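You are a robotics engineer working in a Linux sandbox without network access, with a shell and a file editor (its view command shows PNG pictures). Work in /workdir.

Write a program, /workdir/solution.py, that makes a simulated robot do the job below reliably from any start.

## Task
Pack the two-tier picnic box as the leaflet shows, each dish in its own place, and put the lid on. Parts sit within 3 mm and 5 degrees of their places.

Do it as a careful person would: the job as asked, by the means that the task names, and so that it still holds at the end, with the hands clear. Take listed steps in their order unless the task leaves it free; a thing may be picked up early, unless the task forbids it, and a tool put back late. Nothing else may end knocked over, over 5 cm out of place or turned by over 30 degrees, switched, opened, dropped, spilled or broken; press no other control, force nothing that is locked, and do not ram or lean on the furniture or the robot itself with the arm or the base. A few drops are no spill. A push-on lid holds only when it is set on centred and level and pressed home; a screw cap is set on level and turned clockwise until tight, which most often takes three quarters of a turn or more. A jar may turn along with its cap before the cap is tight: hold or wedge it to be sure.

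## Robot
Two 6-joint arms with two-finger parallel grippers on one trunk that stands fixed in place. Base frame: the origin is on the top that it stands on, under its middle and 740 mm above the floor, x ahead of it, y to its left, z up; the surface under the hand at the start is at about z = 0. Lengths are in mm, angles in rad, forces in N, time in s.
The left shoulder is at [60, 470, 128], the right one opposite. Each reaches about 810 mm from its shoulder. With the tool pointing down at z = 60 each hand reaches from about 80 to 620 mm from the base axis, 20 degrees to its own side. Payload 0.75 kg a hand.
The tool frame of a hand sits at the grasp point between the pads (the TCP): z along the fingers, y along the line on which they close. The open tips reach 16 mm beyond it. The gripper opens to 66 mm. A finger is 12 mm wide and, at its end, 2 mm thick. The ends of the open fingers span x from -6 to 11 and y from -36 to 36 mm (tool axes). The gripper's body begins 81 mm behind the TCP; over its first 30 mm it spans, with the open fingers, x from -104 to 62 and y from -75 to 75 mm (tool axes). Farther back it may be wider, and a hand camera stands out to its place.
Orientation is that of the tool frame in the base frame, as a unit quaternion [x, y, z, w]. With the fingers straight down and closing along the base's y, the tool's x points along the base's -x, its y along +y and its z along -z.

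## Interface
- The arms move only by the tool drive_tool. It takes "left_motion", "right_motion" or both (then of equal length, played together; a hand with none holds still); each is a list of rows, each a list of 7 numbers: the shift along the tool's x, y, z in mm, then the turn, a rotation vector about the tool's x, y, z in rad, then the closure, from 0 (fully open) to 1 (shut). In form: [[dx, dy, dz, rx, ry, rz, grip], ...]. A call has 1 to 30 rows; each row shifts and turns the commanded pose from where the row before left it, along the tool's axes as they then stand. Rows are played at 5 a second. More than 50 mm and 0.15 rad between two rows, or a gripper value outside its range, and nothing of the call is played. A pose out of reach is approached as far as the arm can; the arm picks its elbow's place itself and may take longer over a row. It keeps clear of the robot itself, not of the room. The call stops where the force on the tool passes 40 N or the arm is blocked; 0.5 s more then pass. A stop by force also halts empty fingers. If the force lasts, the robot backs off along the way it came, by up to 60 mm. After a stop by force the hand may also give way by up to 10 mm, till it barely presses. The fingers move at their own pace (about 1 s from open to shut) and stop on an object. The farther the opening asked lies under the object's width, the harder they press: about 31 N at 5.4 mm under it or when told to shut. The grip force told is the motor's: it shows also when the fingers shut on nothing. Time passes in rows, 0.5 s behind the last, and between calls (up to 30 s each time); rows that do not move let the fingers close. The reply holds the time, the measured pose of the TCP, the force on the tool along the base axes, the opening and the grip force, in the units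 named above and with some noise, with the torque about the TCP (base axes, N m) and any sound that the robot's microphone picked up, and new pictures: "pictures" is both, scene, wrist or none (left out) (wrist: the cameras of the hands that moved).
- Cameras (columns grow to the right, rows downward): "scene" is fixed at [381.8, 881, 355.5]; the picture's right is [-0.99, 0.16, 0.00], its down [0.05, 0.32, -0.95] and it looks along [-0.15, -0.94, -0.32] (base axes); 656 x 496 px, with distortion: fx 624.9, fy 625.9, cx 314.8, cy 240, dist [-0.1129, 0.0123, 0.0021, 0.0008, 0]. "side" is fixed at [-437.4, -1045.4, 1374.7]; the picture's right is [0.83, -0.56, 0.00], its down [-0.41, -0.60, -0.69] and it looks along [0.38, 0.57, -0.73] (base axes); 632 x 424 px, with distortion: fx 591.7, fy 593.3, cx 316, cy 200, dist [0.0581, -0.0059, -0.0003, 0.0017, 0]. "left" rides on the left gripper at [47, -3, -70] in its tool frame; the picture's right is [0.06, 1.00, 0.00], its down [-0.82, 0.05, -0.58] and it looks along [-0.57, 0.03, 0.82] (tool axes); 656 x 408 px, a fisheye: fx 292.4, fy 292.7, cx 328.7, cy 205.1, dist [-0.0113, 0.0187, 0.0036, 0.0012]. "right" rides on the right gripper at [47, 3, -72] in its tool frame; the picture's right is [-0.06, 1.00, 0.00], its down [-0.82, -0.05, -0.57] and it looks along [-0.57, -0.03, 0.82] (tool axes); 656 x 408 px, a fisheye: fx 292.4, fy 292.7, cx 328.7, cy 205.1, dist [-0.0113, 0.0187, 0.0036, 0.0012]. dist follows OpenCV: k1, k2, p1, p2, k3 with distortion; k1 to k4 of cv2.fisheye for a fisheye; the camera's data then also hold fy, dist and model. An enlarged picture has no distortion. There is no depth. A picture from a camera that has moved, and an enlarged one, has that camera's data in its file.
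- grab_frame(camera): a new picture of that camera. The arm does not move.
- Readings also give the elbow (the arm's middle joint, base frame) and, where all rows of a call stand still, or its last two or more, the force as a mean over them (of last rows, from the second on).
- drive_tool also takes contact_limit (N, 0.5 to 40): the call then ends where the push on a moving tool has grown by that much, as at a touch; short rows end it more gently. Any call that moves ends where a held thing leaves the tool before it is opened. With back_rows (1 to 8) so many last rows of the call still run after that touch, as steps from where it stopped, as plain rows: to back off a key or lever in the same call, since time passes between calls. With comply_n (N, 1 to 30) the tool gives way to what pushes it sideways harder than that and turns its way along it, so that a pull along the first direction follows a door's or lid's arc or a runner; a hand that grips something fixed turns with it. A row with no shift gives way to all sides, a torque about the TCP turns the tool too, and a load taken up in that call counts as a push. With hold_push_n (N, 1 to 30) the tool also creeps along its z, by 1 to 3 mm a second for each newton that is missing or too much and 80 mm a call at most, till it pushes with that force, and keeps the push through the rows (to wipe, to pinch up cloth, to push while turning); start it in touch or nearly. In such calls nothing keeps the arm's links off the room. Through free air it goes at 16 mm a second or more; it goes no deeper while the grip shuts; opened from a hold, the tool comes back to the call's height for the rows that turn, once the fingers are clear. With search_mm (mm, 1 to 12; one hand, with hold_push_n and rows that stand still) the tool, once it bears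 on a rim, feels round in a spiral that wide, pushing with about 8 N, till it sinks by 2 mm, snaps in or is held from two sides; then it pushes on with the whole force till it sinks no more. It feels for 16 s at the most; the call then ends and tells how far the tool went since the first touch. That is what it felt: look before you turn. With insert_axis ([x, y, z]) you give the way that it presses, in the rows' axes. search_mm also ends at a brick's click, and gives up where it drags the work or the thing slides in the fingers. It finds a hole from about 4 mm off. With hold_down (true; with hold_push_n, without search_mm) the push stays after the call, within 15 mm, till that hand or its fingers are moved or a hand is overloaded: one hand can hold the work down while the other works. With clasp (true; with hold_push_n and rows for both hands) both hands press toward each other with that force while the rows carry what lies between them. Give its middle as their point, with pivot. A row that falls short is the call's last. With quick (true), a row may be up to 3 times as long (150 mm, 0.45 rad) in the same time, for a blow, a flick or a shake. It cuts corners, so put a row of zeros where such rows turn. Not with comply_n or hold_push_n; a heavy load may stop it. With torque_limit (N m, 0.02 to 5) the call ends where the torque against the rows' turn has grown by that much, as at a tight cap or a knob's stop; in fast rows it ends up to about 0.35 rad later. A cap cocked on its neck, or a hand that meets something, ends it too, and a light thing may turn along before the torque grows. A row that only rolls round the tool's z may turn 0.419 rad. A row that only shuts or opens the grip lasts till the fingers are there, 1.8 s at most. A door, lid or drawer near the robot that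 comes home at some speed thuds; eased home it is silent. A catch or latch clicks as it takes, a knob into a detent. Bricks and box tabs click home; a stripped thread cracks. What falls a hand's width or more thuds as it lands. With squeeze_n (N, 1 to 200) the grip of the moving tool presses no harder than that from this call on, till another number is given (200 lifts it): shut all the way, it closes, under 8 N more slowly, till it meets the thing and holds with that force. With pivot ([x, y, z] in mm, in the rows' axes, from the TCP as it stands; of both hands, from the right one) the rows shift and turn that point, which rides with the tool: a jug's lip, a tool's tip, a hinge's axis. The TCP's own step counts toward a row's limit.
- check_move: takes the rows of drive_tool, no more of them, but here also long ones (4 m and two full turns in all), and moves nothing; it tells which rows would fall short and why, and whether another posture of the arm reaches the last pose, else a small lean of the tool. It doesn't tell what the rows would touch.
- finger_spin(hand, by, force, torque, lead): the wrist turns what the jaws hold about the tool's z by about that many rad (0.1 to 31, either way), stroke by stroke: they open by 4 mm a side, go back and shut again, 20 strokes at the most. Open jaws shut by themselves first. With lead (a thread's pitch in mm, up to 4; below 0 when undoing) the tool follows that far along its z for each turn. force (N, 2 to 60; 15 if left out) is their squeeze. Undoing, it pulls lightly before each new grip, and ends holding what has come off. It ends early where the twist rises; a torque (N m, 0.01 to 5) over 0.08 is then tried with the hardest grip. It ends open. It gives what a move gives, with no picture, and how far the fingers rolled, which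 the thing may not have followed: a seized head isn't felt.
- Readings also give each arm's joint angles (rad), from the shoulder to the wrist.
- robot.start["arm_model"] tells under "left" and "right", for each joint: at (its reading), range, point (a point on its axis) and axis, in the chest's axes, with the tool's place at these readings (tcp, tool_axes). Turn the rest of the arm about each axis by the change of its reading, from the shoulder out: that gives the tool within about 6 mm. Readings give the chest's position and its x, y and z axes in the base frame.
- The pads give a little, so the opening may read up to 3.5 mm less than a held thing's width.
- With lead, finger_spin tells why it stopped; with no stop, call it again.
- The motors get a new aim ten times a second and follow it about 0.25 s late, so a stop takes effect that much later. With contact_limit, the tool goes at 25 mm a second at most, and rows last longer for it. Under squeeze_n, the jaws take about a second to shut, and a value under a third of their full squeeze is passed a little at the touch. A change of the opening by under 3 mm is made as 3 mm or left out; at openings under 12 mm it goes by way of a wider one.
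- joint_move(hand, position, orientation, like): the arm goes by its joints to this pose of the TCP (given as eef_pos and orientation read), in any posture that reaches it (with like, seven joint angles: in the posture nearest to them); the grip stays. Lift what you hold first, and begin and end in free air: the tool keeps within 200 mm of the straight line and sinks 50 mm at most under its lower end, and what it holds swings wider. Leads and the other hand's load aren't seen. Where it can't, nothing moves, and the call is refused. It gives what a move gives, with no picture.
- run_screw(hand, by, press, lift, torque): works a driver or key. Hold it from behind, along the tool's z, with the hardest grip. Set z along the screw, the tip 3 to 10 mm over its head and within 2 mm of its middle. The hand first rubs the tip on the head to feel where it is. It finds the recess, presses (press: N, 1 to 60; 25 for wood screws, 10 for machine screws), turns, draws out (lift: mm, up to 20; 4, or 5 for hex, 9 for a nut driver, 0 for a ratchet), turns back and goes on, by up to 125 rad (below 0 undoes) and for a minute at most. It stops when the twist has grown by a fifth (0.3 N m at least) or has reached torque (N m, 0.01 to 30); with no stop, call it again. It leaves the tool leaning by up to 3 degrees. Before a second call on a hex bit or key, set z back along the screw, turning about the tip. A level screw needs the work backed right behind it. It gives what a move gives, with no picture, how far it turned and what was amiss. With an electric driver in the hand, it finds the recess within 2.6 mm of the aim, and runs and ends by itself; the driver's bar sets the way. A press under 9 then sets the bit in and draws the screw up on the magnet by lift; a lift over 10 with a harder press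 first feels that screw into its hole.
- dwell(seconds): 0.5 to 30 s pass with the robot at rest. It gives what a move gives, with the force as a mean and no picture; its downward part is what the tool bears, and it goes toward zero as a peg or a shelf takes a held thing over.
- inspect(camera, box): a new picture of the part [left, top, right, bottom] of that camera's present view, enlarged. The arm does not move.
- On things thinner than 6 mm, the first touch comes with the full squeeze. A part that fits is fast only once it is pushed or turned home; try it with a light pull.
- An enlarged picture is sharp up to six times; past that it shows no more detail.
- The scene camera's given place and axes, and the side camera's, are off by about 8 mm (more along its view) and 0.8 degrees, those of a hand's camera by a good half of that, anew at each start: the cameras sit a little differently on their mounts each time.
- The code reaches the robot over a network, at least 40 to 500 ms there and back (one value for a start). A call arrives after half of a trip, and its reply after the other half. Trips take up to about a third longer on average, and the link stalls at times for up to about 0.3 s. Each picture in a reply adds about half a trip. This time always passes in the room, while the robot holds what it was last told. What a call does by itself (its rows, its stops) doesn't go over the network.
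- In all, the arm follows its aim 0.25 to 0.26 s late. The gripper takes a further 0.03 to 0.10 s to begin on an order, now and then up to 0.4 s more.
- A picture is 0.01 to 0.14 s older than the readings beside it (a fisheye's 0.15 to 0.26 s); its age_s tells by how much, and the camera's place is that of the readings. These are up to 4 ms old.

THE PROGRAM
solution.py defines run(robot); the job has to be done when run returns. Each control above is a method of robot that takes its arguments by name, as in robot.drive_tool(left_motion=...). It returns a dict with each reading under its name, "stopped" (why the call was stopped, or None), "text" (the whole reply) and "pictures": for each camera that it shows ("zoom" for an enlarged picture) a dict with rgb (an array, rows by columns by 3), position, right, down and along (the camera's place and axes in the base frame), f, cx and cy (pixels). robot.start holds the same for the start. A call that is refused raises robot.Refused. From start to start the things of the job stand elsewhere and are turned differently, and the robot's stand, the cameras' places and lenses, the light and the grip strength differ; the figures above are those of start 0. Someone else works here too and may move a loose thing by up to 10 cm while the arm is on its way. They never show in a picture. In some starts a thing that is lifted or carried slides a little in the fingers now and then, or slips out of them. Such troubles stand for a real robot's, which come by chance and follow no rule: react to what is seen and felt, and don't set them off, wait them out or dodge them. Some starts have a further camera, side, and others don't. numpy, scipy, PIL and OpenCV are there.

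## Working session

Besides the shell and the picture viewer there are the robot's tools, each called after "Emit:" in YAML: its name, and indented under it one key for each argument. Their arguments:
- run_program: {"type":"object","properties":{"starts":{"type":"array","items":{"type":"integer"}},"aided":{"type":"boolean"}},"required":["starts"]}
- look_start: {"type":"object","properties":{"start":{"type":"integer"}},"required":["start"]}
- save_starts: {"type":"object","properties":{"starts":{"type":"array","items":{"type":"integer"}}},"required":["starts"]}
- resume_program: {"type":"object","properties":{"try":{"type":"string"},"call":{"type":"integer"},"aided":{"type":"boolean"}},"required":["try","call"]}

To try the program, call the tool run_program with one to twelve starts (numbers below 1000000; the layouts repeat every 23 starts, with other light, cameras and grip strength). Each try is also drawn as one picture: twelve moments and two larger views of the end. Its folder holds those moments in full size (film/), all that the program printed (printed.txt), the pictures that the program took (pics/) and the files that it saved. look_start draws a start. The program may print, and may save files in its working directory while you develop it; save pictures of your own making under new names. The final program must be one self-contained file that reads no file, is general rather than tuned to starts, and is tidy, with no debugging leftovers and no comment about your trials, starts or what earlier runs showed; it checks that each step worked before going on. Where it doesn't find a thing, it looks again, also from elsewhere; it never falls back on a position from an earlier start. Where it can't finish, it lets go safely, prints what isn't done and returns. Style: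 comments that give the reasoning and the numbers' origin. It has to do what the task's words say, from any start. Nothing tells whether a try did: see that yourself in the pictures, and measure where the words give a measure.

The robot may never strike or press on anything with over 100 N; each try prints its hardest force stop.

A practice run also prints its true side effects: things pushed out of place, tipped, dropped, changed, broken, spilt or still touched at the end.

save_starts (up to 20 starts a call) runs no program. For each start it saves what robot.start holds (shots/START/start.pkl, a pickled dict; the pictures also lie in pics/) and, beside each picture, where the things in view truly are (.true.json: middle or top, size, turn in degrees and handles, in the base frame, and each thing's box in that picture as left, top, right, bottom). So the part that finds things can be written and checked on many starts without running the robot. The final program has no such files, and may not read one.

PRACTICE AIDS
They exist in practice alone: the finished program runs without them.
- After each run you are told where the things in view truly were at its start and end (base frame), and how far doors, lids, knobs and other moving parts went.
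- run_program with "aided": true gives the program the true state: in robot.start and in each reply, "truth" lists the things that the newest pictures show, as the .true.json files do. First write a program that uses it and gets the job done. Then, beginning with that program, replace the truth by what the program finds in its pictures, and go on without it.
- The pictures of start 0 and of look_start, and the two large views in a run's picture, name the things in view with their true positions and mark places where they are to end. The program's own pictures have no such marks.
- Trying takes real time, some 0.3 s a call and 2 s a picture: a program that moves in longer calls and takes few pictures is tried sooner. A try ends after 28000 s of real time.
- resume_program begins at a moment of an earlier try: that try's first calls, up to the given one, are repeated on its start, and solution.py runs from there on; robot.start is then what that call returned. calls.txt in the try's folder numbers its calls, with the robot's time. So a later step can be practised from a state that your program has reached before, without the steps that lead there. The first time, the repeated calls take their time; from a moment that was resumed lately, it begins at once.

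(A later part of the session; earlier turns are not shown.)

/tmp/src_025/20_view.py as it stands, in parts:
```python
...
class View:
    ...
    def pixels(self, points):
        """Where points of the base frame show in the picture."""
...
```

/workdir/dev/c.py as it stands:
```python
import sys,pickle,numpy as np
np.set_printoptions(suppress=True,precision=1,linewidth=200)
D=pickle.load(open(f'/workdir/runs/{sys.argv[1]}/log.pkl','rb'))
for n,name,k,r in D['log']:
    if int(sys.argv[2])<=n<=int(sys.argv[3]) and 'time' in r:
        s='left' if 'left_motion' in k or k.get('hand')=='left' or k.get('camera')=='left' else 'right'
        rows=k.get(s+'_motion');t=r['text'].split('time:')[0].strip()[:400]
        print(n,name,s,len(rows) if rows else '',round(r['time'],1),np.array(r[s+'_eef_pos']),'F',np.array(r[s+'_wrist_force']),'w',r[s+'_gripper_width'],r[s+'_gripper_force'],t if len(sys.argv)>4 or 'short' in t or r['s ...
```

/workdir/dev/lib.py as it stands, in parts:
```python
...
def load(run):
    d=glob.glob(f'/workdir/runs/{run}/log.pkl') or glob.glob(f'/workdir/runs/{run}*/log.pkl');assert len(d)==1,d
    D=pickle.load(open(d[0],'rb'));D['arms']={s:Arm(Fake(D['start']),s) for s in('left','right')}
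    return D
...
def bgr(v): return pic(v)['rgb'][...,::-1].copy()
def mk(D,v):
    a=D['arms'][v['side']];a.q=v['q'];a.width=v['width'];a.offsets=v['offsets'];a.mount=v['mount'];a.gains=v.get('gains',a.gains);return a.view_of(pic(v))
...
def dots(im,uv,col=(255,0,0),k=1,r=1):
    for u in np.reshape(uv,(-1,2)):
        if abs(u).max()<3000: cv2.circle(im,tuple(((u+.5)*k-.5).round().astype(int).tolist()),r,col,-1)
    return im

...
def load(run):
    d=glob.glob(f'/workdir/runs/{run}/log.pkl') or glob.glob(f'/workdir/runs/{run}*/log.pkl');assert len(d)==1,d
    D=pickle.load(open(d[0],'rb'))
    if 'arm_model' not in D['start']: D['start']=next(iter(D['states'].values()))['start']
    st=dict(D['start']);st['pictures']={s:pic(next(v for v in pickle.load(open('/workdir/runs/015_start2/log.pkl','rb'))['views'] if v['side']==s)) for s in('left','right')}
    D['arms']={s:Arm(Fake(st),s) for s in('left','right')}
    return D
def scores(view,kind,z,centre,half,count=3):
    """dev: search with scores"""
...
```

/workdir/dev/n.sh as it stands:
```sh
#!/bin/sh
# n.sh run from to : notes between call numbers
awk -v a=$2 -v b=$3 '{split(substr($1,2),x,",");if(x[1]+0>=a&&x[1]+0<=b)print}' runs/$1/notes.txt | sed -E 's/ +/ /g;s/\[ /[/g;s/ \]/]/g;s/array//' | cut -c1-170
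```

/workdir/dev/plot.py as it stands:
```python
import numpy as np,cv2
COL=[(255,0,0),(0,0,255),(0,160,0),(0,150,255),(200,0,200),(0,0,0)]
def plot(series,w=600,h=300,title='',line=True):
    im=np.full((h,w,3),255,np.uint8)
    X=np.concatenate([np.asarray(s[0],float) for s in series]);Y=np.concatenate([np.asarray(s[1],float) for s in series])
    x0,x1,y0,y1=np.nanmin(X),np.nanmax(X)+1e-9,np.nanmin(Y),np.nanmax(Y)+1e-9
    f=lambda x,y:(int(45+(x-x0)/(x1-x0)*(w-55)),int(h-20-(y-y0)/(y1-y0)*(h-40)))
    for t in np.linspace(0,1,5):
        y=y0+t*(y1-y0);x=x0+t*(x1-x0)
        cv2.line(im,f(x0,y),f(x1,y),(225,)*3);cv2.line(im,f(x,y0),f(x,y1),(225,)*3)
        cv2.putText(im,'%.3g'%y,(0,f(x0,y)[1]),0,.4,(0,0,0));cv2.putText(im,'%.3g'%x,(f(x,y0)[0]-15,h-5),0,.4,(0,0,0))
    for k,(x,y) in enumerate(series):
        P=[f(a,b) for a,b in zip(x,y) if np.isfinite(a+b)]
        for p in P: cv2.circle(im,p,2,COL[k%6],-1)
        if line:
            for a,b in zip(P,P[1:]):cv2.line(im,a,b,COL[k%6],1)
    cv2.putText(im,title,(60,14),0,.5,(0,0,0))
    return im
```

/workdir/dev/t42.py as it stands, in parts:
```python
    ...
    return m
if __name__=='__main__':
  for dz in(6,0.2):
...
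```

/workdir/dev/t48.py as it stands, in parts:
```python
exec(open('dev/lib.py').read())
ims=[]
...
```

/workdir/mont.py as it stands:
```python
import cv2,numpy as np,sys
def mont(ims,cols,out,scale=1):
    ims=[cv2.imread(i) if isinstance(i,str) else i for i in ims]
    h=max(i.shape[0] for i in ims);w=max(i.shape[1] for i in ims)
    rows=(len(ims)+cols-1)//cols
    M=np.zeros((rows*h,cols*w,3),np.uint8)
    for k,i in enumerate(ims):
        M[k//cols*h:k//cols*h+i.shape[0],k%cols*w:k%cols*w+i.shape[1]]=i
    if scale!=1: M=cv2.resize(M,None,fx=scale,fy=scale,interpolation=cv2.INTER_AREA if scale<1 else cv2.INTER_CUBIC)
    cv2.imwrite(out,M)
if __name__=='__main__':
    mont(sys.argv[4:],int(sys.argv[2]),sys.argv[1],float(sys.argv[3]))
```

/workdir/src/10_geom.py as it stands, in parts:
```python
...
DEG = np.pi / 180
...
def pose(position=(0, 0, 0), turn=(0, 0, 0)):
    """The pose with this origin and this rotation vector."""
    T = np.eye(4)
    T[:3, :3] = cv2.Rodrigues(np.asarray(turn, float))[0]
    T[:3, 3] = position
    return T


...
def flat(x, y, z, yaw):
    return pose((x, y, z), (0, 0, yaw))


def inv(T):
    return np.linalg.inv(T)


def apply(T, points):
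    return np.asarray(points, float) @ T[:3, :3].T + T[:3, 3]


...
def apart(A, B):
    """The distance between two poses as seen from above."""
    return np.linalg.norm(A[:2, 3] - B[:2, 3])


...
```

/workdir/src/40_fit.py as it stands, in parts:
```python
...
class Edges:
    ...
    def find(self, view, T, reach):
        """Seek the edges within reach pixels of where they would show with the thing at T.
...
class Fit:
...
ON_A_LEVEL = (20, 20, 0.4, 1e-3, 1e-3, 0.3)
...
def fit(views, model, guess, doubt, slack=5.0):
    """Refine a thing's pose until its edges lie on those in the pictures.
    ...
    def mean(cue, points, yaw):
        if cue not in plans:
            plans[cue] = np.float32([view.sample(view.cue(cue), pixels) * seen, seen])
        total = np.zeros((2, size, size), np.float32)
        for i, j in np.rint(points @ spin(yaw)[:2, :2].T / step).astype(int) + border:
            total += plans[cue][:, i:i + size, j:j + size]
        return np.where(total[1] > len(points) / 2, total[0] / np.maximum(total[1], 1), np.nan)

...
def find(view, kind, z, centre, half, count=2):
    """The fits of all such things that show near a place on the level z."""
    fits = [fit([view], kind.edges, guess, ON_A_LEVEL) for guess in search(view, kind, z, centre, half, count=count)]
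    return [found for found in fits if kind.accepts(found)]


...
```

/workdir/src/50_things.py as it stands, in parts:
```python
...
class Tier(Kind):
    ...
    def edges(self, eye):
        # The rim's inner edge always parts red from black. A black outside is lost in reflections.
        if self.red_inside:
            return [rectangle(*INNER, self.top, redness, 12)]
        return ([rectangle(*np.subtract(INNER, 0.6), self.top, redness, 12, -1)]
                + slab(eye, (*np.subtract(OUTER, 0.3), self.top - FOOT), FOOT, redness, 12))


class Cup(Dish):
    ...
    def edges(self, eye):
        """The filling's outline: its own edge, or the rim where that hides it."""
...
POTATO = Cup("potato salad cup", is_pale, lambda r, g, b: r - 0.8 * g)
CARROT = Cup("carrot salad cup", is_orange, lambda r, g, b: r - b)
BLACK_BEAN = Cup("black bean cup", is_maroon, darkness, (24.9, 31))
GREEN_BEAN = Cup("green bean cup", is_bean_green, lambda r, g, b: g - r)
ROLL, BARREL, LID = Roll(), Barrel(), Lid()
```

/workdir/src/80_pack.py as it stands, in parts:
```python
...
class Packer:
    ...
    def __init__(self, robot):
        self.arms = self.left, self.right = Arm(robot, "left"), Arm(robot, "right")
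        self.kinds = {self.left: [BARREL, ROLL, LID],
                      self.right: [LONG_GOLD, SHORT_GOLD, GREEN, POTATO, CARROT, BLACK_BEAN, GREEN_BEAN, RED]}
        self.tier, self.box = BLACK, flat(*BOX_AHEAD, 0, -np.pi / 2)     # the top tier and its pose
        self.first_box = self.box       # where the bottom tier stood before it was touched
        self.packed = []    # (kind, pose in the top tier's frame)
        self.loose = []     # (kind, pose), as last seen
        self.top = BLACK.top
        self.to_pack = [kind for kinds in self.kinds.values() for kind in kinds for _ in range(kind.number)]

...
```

View /workdir/v/a.png

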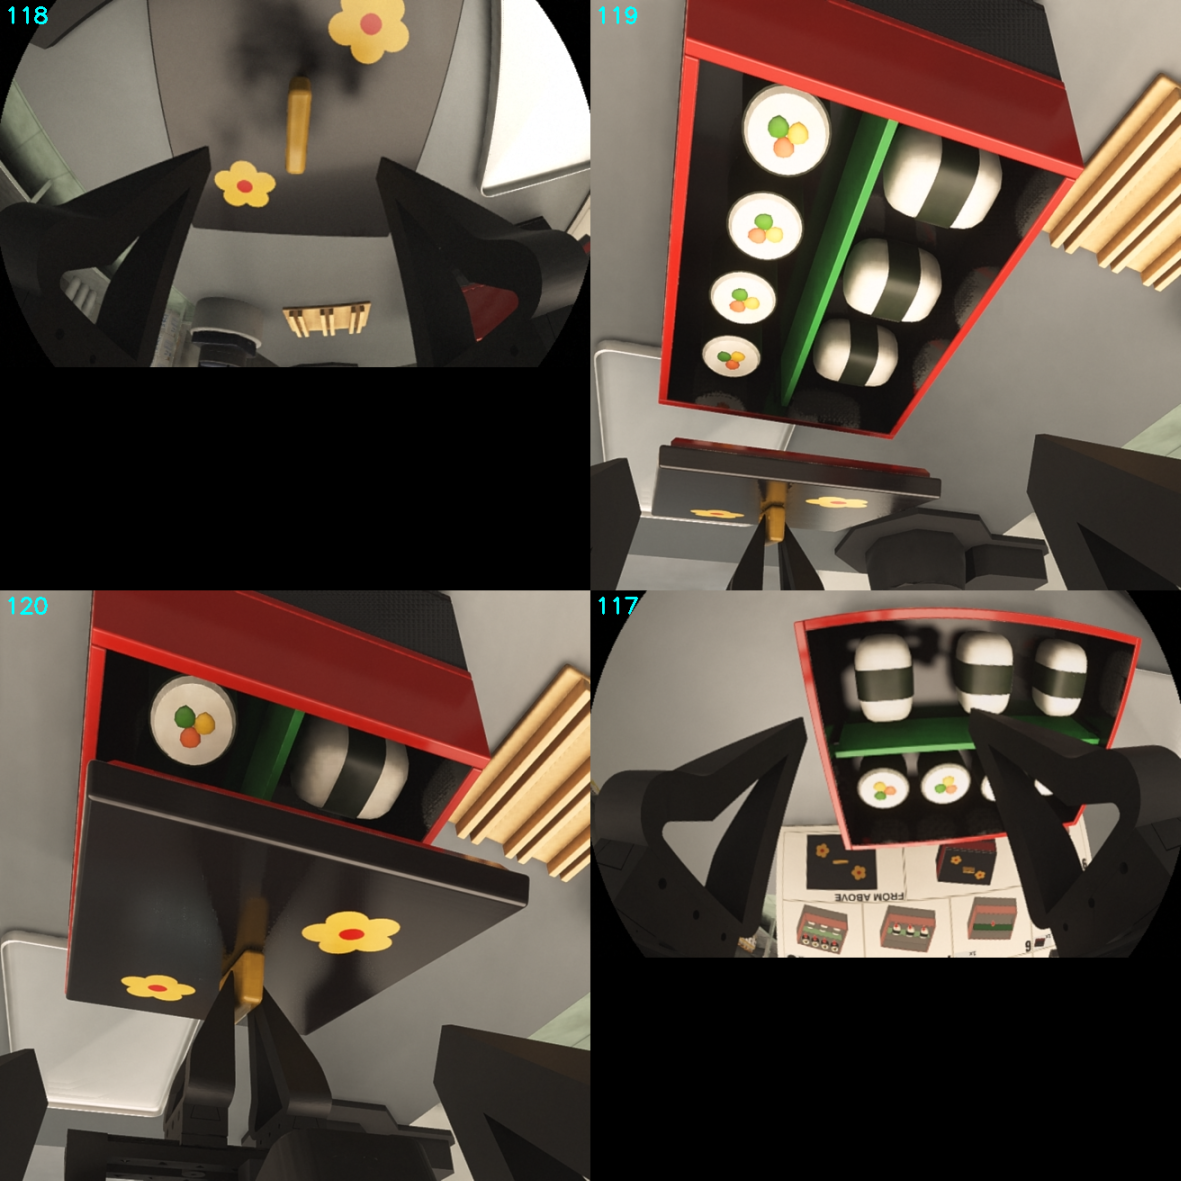

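```bash
cd /workdir && for a in "028_start37 621 623" "028_start21 223 225" "028_start21 349 351" "028_start17 224 226" "025_start13 79 80" "025_start13 337 338"; do echo $a; python3 dev/c.py $a | cut -c1-130; done; dev/n.sh 028_start17 125 135;  dev/n.sh 028_start17 226 240; dev/n.sh 028_start37 593 623
```

```text
028_start37 621 623
621 drive_tool right 9 1161.5 [307.2 -62.   87. ] F [0.3 2.9 2.9] w 34.8 0.1 
622 drive_tool right 4 1163.5 [307.2 -62.1  86.5] F [1.2 3.  4.7] w 30.0 4.2 
623 drive_tool right 9 1166.8 [307.4 -62.1 144.9] F [1.6 4.5 1.9] w 15.5 0.0 
028_start21 223 225
223 drive_tool right 2 457.8 [ 292.4 -279.3   40. ] F [ 2.6  3.5 -1.1] w 23.8 0.1 
224 drive_tool right 4 459.9 [ 292.3 -279.3   40. ] F [ 3.8  2.7 -1.5] w 4.6 32.9 
225 drive_tool right 6 462.7 [ 292.7 -278.9   80.5] F [1.1 0.6 0.5] w 0.0 26.0 
028_start21 349 351
349 drive_tool left 4 713.5 [352.8 280.5  32.6] F [ 3.  -2.3 -0.3] w 30.0 5.1 
350 drive_tool left 7 715.8 [354.1 279.9  72.2] F [ 0.1 -1.  -3.3] w 30.0 4.7 
351 drive_tool left 20 720.2 [322.8  99.4 144.4] F [-0.5  1.9 -0.4] w 1.4 0.1 
028_start17 224 226
224 drive_tool right 4 392.3 [ 193.2 -309.5   37.1] F [-0.5 -0.2  1.9] w 49.3 4.3 
225 drive_tool right 7 394.4 [ 193.1 -308.2   76.8] F [-0.8  0.6 -3.3] w 49.3 3.7 
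226 drive_tool right 19 397.9 [ 252.3 -159.2  106.9] F [ 1.1 -1.  -0.8] w 25.8 0.2 
025_start13 79 80
79 drive_tool right 4 149.6 [196.1  -0.7  45.4] F [2.1 7.  0.4] w 3.0 24.2 
80 drive_tool right 7 152.1 [196.4  -1.   84.8] F [-0.7 -3.2 -1.7] w 0.0 17.6 
025_start13 337 338
337 drive_tool left 4 621.4 [295.9 335.   41.5] F [ 0.6 -0.7  1.3] w 30.2 3.9 
338 drive_tool left 6 623.3 [295.6 334.4  79.5] F [ 0.6  0.3 -1.7] w 16.2 0.0 
[127,v38] plan potato salad cup 2.8 (0, 15, 10, ([5.6, 34.6])) 83 30
[129,v39] TROUBLE it is not where it was
[131,v40] box from above 118 1.0 [0.7 -0.6 -0.1 -0.1 0.1 -0.1]
[135,v41] plan potato salad cup 2.7 (0, 15, 13, ([5., 24.])) 98 22
[226,v54] TROUBLE the right arm was stopped: stopped in row 10 (right hand): the held thing left the tool; the commanded pose is now the measured one
[232,v55] box from above 118 1.0 [0.3 0.3 -0.1 -0.1 -0.1 -0.1]
[236,v56] plan green bean cup 1.7 (0, -5, 13, ([5.2, 31.1])) 60 30
[238,v57] sight 48 1.0 err[0.9 -1. 0.1 0.]
[240,v57] at grasp [0.5 0.9]
[594,v110] box from above 242 1.0 [-0.5 0.4 0.2 0.1 0.1 0.1]
[594,v110] check rice barrel None
[597,v110] plan rice barrel 8.9 (0, 0, 14, ([3.4, 3.4])) 0 0
[599,v111] box 214 0.78 [0.1 -0.2 0.2 0.2 0.4 -0.]
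[599,v111] sight 44 0.79 err[-0.4 -0.5 1.1 -0.2]
[603,v111] at grasp [1.2 1.3]
[604,v111] width 29.8 5.1
[607,v112] in hand 25 0.46 [1.1 0.8 -0.9 -0.1 0.3 1.3] err[0.1 1.1 -0.5 0.7]
[607,v112] box 206 0.95 [-0. 0.8 0.1 0.5 0.3 -0.]
[610,v112] down [-0. -0.2 -0.7 0.2 -0.1 0.1]
[614,v113] box 195 0.7 [0.9 0.4 0.1 0.8 0.5 0.1]
[614,v113] sight 41 0.76 err[-0.1 -0.4 0.5 -0.5]
[614,v113] result [-1.3 -1. 1.3 -1.2 1.5 -1.5]
[616,v113] plan rice barrel 8.6 (0, 0, 14, ([3.8, 3.3])) -1 0
[618,v114] box 240 0.86 [-0.3 0.5 -0.4 0.2 0.6 0.]
[618,v114] sight 43 0.8 err[0.3 -0.1 0.5 0.]
[621,v114] at grasp [0.8 1.2]
[622,v114] width 30.0 4.2
[623,v114] TROUBLE the right arm was stopped: stopped in row 9 (right hand): the held thing left the tool; the commanded pose is now the measured one
```

```bash
cd /workdir && dev/n.sh 028_start15 40 62 | grep seen; dev/n.sh 028_start15 205 245 | grep -E "check|above"; dev/n.sh 028_start15 459 471; dev/n.sh 028_start37 176 200 | grep -E "check|above"; dev/n.sh 028_start17 571 596 | grep -E "check|above"
```

```text
[54,v24] seen rice barrel err[-0.1 0.4 0.5 0.3]
[54,v24] seen rice barrel err[-0.2 0.3 0.5 0.8]
[54,v24] seen rice barrel err[-0.2 0.6 0.5 0.4]
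[54,v24] seen lid err[-0.3 -0.5 0. 0.5]
[54,v24] seen sushi roll err[-0. -0.8 -0. 0.]
[54,v24] seen sushi roll err[-1. 0.1 -0. 0.]
[54,v24] seen sushi roll err[-0.2 -0.7 -0. 0.]
[54,v24] seen long gold divider err[-0.5 0.2 -0.1 0.2]
[54,v24] seen short gold divider err[-1.3 -0.2 0. -0.]
[54,v24] seen green divider err[-0.8 -0.2 0.1 -0.]
[54,v24] seen black bean cup err[0.2 -0.2 -0.1 0.]
[54,v24] seen green bean cup err[-1.6 -0.7 -0. 0.]
[54,v24] seen red tier err[-0.6 -0.8 -0.9 -0.3]
[54,v24] seen potato salad cup err[-1.7 0.6 -0. 0.]
[54,v24] seen carrot salad cup err[-2.7 -1.3 0. 0.]
[207,v52] box from above 121 0.98 [0.4 -0.3 -0. -0.2 -0. -0.1]
[207,v52] check potato salad cup None
[228,v55] check carrot salad cup (1.0, ([-0.6, 0.3, 0. , 0. , 0. , 0.7]), 'err[-0. 0. 0.5 0.]')
[228,v55] check black bean cup None
[459,v98] box 175 0.99 [-0. -0.2 0.1 0.1 0.1 0.]
[459,v98] sight 47 0.98 err[-0.2 -0.3 0.7 0.]
[459,v98] result [-0.3 0.1 0.2 0.1 -0.1 0.6]
[459,v98] STATE sushi roll 1 459
[471,v104] TROUBLE it is not to be seen
[178,v44] box from above 121 1.0 [0.5 -0.6 0. -0.1 -0.1 -0.1]
[178,v44] check potato salad cup (0.85, ([-0.8, -0.5, 0. , 0. , 0. , -0.]), 'err[-1.1 -0.9 0.4 0.]')
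[178,v44] check carrot salad cup (1.0, ([0.5, 0.9, 0. , -0. , 0. , -0.3]), 'err[-0.1 -0.2 0.4 0.]')
[178,v44] check black bean cup None
[195,v47] check green bean cup (0.98, ([-0.5, -0.7, 0.1, -0. , -0.1, -0.5]), 'err[-0.3 -0.6 0.5 0.]')
[573,v111] box from above 256 1.0 [-0.3 -0.2 0.3 0.2 0.2 0.]
[573,v111] check rice barrel None
```

```bash
cd /workdir && cat > dev/t49.py <<'E'
exec(open('dev/lib.py').read())
K={k.name:k for k in(POTATO,CARROT,BLACK_BEAN,GREEN_BEAN,ROLL,BARREL)}
def tp(D,v):
    O=D['states']['ready']['packer']['first_box']@inv(flat(340,0,0,-np.pi/2))
    return [(K[t['name']],O@flat(*t['centre'][:2],t['centre'][2]-(15 if 'barrel' in t['name'] else t['size'][2]/2),(t['yaw']+90)*DEG)) for t in v['truth'] if t['name'] in K]
if __name__=='__main__':
  ims=[]
  for r,i in(('028_start15',52),('028_start37',44),('028_start37',110),('028_start15',100)):
    D=load(r);v=D['views'][i];w=mk(D,v);B=v['box'];im=cv2.resize(bgr(v),None,fx=2,fy=2,interpolation=cv2.INTER_CUBIC);out=[]
    Ts=[(k,T) for k,T in tp(D,v) if (apart(T,B)<100 and T[2,3]>B[2,3]) or (i==100 and T[1,3]>300)]
    for k,T in Ts:
        for e in k.edges(apply(inv(T),w.pose[:3,3])):
            f,n,iv,ok=e.find(w,T,3);u=w.pixels(apply(T,e.points));good=ok&(np.abs(((f-u)*n).sum(1))<1)
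            dots(im,u[good],(0,255,0),2);dots(im,u[~good&iv],(255,0,0),2)
        f=fit([w],k.edges,T,ON_A_LEVEL);out.append((k.name[:8],f.count,round(f.share,2),scores(w,k,T[2,3],T[:2,3],10,1)[0][0] if scores(w,k,T[2,3],T[:2,3],10,1) else 0))
    print(out);c=w.pixels(np.mean([T[:3,3] for k,T in Ts],0)+(0,0,30))
    ims.append(cv2.getRectSubPix(im,(700,560),tuple(map(float,c*2))))
  mont(ims,2,'v/a.png',1)
E
python3 dev/t49.py
```

```text
[('black be', 23, np.float64(0.79), 0.55), ('green be', 46, np.float64(0.96), 0.97), ('potato s', 37, np.float64(0.77), 0.18), ('carrot s', 48, np.float64(1.0), 0.87)]
[('black be', 28, np.float64(1.0), 0.39), ('green be', 48, np.float64(1.0), 0.99), ('potato s', 42, np.float64(0.88), 0.22), ('carrot s', 42, np.float64(1.0), 0.95)]
[('rice bar', 33, np.float64(0.66), 0), ('rice bar', 36, np.float64(0.62), 0.52), ('rice bar', 32, np.float64(0.59), 0.57), ('sushi ro', 48, np.float64(1.0), 0.97), ('sushi ro', 48, np.float64(1.0), 0.98), ('sushi ro', 48, np.float64(1.0), 1.0), ('sushi ro', 44, np.float64(0.92), 1.0)]
[('rice bar', 0, 0.0, 0), ('rice bar', 0, 0.0, 0), ('rice bar', 0, 0.0, 0), ('sushi ro', 0, 0.0, 0), ('sushi ro', 0, 0.0, 0), ('sushi ro', 0, 0.0, 0), ('sushi ro', 30, np.float64(0.88), 0.11)]
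```

View /workdir/v/a.png

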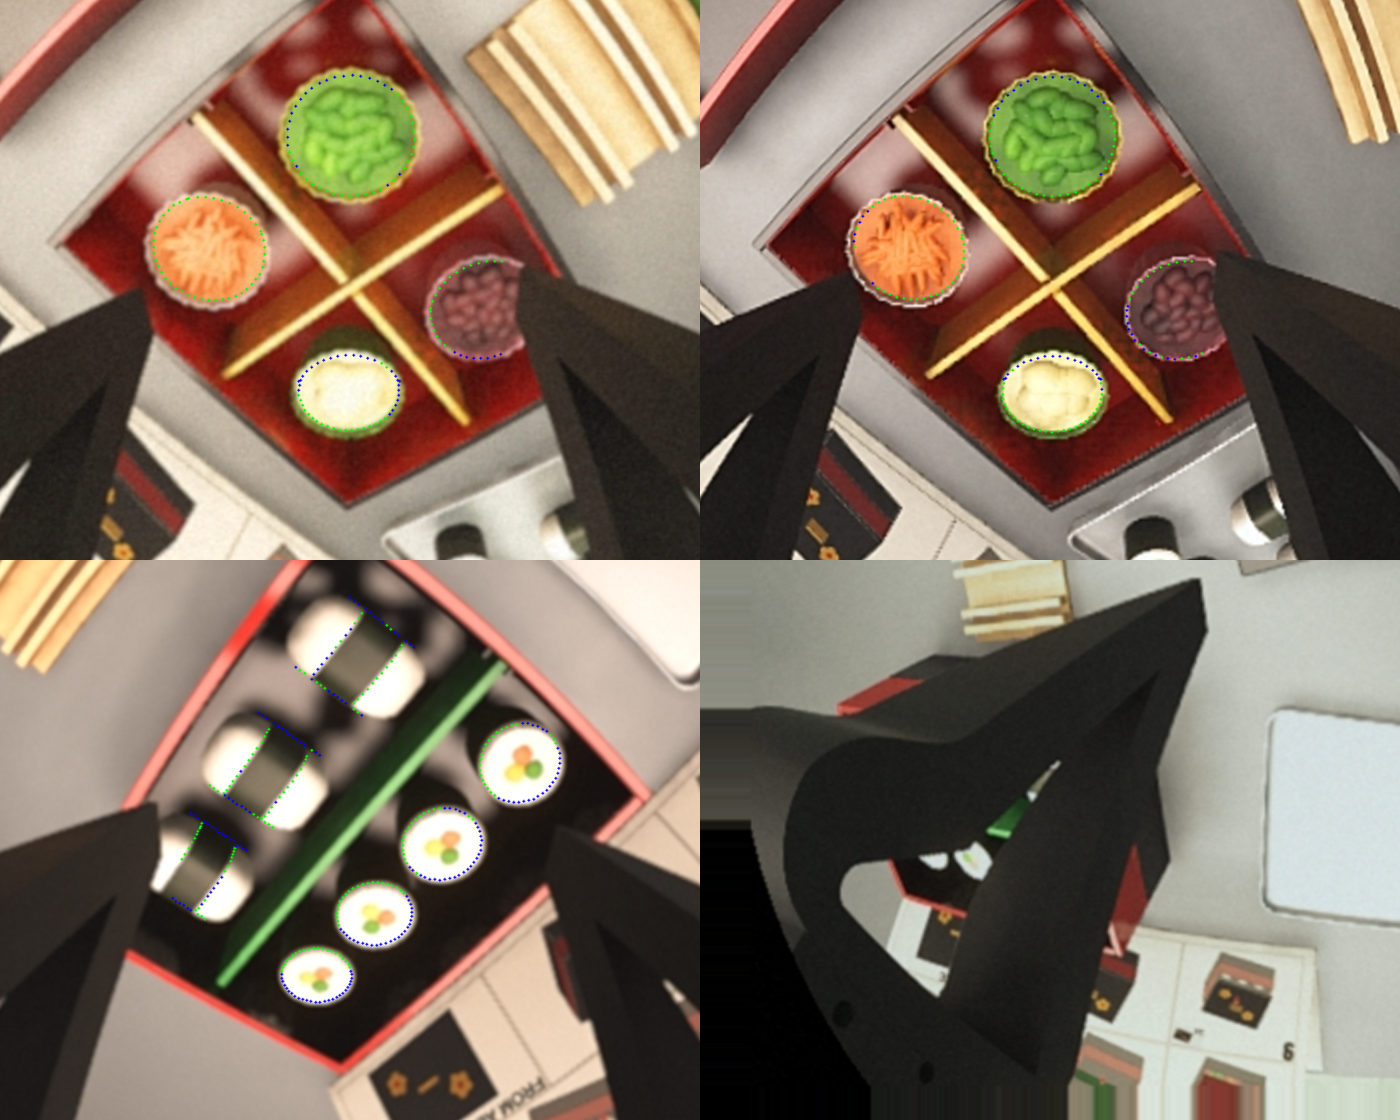

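```bash
cd /workdir && python3 - <<'E'
exec(open('dev/t49.py').read().split("if __name__")[0])
D=load('028_start15');V=D['views'];ims=[]
for i in list(range(14,22))+list(range(99,105)):
    v=V[i]
    if v['side']!='left': continue
    w=mk(D,v)
    for k,T in tp(D,v):
        if k is ROLL and T[1,3]>390:
            u=w.pixels(T[:3,3]+(0,0,28));f=fit([w],k.edges,T,ON_A_LEVEL);s=scores(w,k,4,T[:2,3],10,1)
            print(i,w.pose[:3,3].round(),u.round(),f.count,round(f.share,2),s and s[0][0])
            ims.append(cv2.resize(cv2.getRectSubPix(bgr(v),(70,70),tuple(map(float,u))),None,fx=3,fy=3))
mont(ims,6,'v/b.png',1)
E
```

```text
14 [358. 288. 338.] [425. 181.] 0 0.0 []
15 [358. 288. 338.] [425. 181.] 0 0.0 []
16 [148. 260. 337.] [415. 323.] 32 0.97 0.09
17 [238. 138. 338.] [503. 269.] 0 0.0 []
18 [402. 194. 335.] [523. 139.] 41 0.85 0.15
19 [348. 447. 336.] [282. 182.] 24 0.5 0.06
20 [ 69. 200. 337.] [436. 354.] 0 0.0 []
99 [357. 289. 339.] [425. 181.] 0 0.0 []
100 [148. 259. 337.] [417. 323.] 30 0.88 0.11
101 [237. 139. 337.] [504. 270.] 0 0.0 []
102 [403. 194. 333.] [521. 137.] 40 0.83 0.32
103 [348. 448. 337.] [281. 182.] 19 0.4 0.06
104 [ 67. 201. 338.] [436. 354.] 0 0.0 []
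```

View /workdir/v/b.png

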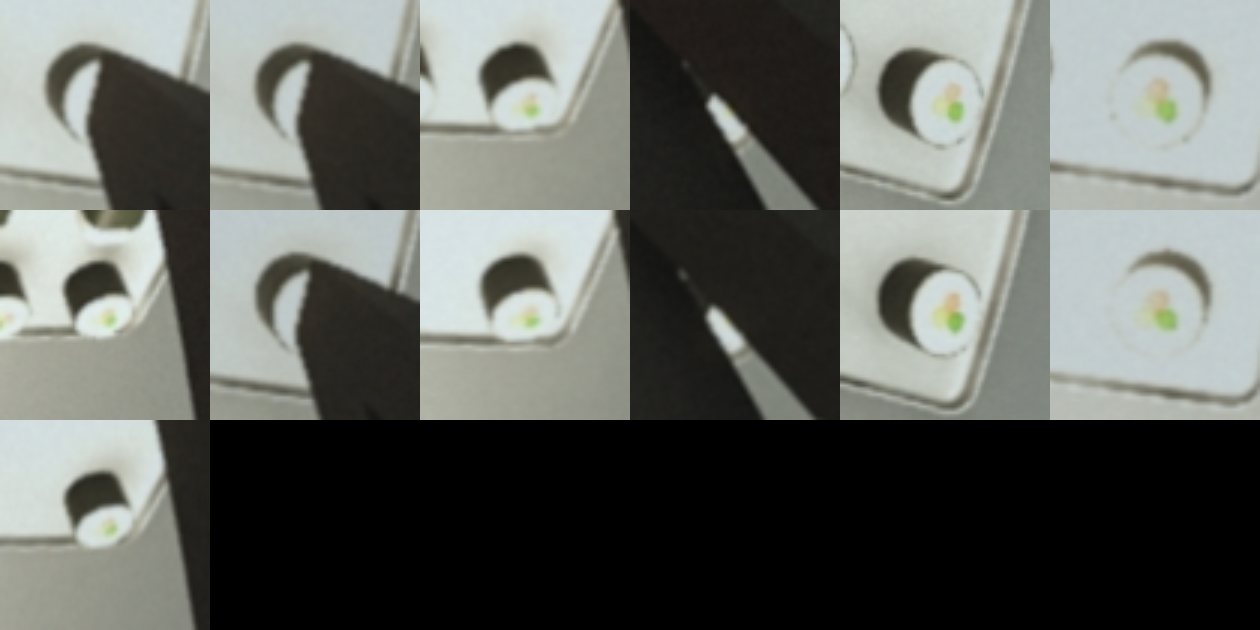

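```bash
cd /workdir && ls && wc -l src/* && cat build.sh && cat src/10_geom* src/20_view*
```

```text
__pycache__
build.sh
dev
mont.py
pics
runs
shots
solution.py
src
start0
v
   95 src/10_geom.py
   86 src/20_view.py
  281 src/30_arm.py
  195 src/40_fit.py
  336 src/50_things.py
   72 src/60_calibrate.py
  108 src/70_plan.py
  430 src/80_pack.py
   28 src/90_run.py
 1631 total
#!/bin/sh
cd /workdir
cat src/[1-9]*.py "$@" > solution.py && python3 -m py_compile solution.py && wc -l solution.py
from contextlib import suppress
from copy import copy
from dataclasses import dataclass

import cv2
import numpy as np
from scipy.ndimage import map_coordinates
from scipy.optimize import least_squares
from scipy.spatial.transform import Rotation

DEG = np.pi / 180


class Trouble(Exception):
    """A step did not come out as intended; the message says how."""


# ---------------------------------------------------------------------------
# Poses are 4 x 4 matrices; lengths are in mm, angles in rad.
# ---------------------------------------------------------------------------

def pose(position=(0, 0, 0), turn=(0, 0, 0)):
    """The pose with this origin and this rotation vector."""
    T = np.eye(4)
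    T[:3, :3] = cv2.Rodrigues(np.asarray(turn, float))[0]
    T[:3, 3] = position
    return T


def shift(x=0, y=0, z=0):
    return pose((x, y, z))


def spin(yaw):
    return pose(turn=(0, 0, yaw))


def flat(x, y, z, yaw):
    return pose((x, y, z), (0, 0, yaw))


def inv(T):
    return np.linalg.inv(T)


def apply(T, points):
    return np.asarray(points, float) @ T[:3, :3].T + T[:3, 3]


def twist(T):
    """Origin and rotation vector of a pose as six numbers."""
    return np.r_[T[:3, 3], Rotation.from_matrix(T[:3, :3]).as_rotvec()]


def yaw_of(T):
    return np.arctan2(T[1, 0], T[0, 0])


def levelled(T, z):
    return flat(T[0, 3], T[1, 3], z, yaw_of(T))


def raised(T, z):
    """T, lifted to the height z if it lies lower."""
    return shift(z=max(z - T[2, 3], 0)) @ T


def apart(A, B):
    """The distance between two poses as seen from above."""
    return np.linalg.norm(A[:2, 3] - B[:2, 3])


def wrap(angle, period=2 * np.pi):
    return (angle + period / 2) % period - period / 2


def unit(v):
    return v / (np.linalg.norm(v, axis=-1, keepdims=True) + 1e-12)


def between(A, B, share):
    """The pose that lies this share of the straight way from A to B."""
    step = twist(inv(A) @ B) * share
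    return A @ pose(step[:3], step[3:])


def hand(yaw, lean=0.0, cant=0.0):
    """A tool that points down, its camera looking along the heading yaw.

    lean swings the fingertips forward about the line on which they close;
    cant swings them to the left of the heading.
    """
    return (spin(yaw) @ pose(turn=(0, np.pi, 0)) @ pose(turn=(0, -lean, 0))
            @ pose(turn=(-cant, 0, 0)))


# ---------------------------------------------------------------------------
# Pictures
# ---------------------------------------------------------------------------

def stated_pose(picture):
    """A camera's pose as the robot states it, from the motors' readings."""
    axes = np.array([picture["right"], picture["down"], picture["along"]], float).T
    u, _, vt = np.linalg.svd(axes)
    T = shift(*picture["position"])
    T[:3, :3] = u @ vt
    return T


class View:
    """One picture of a hand camera, with the camera's calibrated pose."""

    def __init__(self, picture, camera_pose, gains):
        # What was blown out to white has to stay white under the gains.
        balanced = np.minimum(picture["rgb"] * gains, 255 * gains.min())
        self.rgb = cv2.GaussianBlur(balanced.astype(np.float32), (0, 0), 0.7)
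        self.pose = camera_pose
        self.cues = {}
        self.focal = np.array([picture["f"], picture.get("fy", picture["f"])])
        self.centre = np.array([picture["cx"], picture["cy"]])
        self.fisheye = picture["dist"][:4] if picture.get("model") == "fisheye" else None
        self.grain = np.sqrt(self.focal[0] / 292)   # an enlarged picture shows a model's faults more plainly
        self.blind = np.zeros(self.rgb.shape[:2], np.uint8)
        if self.fisheye is not None:
            # The lens lights a circle as wide as the picture.
            rows, cols = np.indices(self.blind.shape)
            self.blind[np.hypot(cols - self.centre[0], rows - self.centre[1]) > 312] = 1

    def cue(self, function):
        """An image computed from the picture's colours, kept for further use."""
        if function not in self.cues:
            self.cues[function] = function(*np.moveaxis(self.rgb, -1, 0))
        return self.cues[function]

    def _bend(self, theta):
        return 1 + sum(k * theta ** (2 * i + 2) for i, k in enumerate(self.fisheye))

    def pixels(self, points):
        """Where points of the base frame show in the picture."""
        c = (np.asarray(points, float) - self.pose[:3, 3]) @ self.pose[:3, :3]
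        if self.fisheye is None:
            scale = 1 / np.maximum(c[..., 2], 1e-3)
        else:
            r = np.hypot(c[..., 0], c[..., 1]) + 1e-9
            theta = np.arctan2(r, c[..., 2])
            scale = theta * self._bend(np.minimum(theta, 1.3)) / r
        return self.centre + self.focal * c[..., :2] * scale[..., None]

    def sample(self, image, pixels):
        return map_coordinates(image, [pixels[..., 1], pixels[..., 0]], order=1, mode="nearest")

    def sees(self, pixels):
        """Which of these pixels lie in the picture and are not covered."""
        h, w = self.blind.shape
        u, v = np.rint(pixels[..., 0]).astype(int), np.rint(pixels[..., 1]).astype(int)
        inside = (u >= 2) & (u < w - 2) & (v >= 2) & (v < h - 2)
        return inside & (self.blind[np.clip(v, 0, h - 1), np.clip(u, 0, w - 1)] == 0)

    def cover(self, points, margin=4):
        """Mark what a convex body with these corners hides, plus a margin in pixels."""
        # The fisheye bends straight lines, so points along all chords are drawn.
        share = np.linspace(0, 1, 7)[:, None, None, None]
        chords = (points[:, None] * share + points[None] * (1 - share)).reshape(-1, 3)
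        chords = chords[(chords - self.pose[:3, 3]) @ self.pose[:3, 2] > 3]
        if len(chords) > 2:
            hull = cv2.convexHull(np.clip(self.pixels(chords), -3000, 3000).astype(np.int32))
            cv2.fillConvexPoly(self.blind, hull, 1)
            cv2.polylines(self.blind, [hull], True, 1, 2 * margin + 1)

    def uncovered(self):
        """The same view with nothing marked as hidden."""
        view = copy(self)
        view.blind = np.zeros_like(self.blind)
        return view

    def grey_gains(self):
        """Gains that take out the colour cast, judged by what is nearly grey, as the table is."""
        colours = self.rgb[self.blind == 0]
        low, high = colours.min(1), colours.max(1)
        greys = colours[(low > 50) & (low > 0.7 * high) & (high < 0.96 * colours.max())]
        return np.median(greys.mean(1, keepdims=True) / greys, 0)
```

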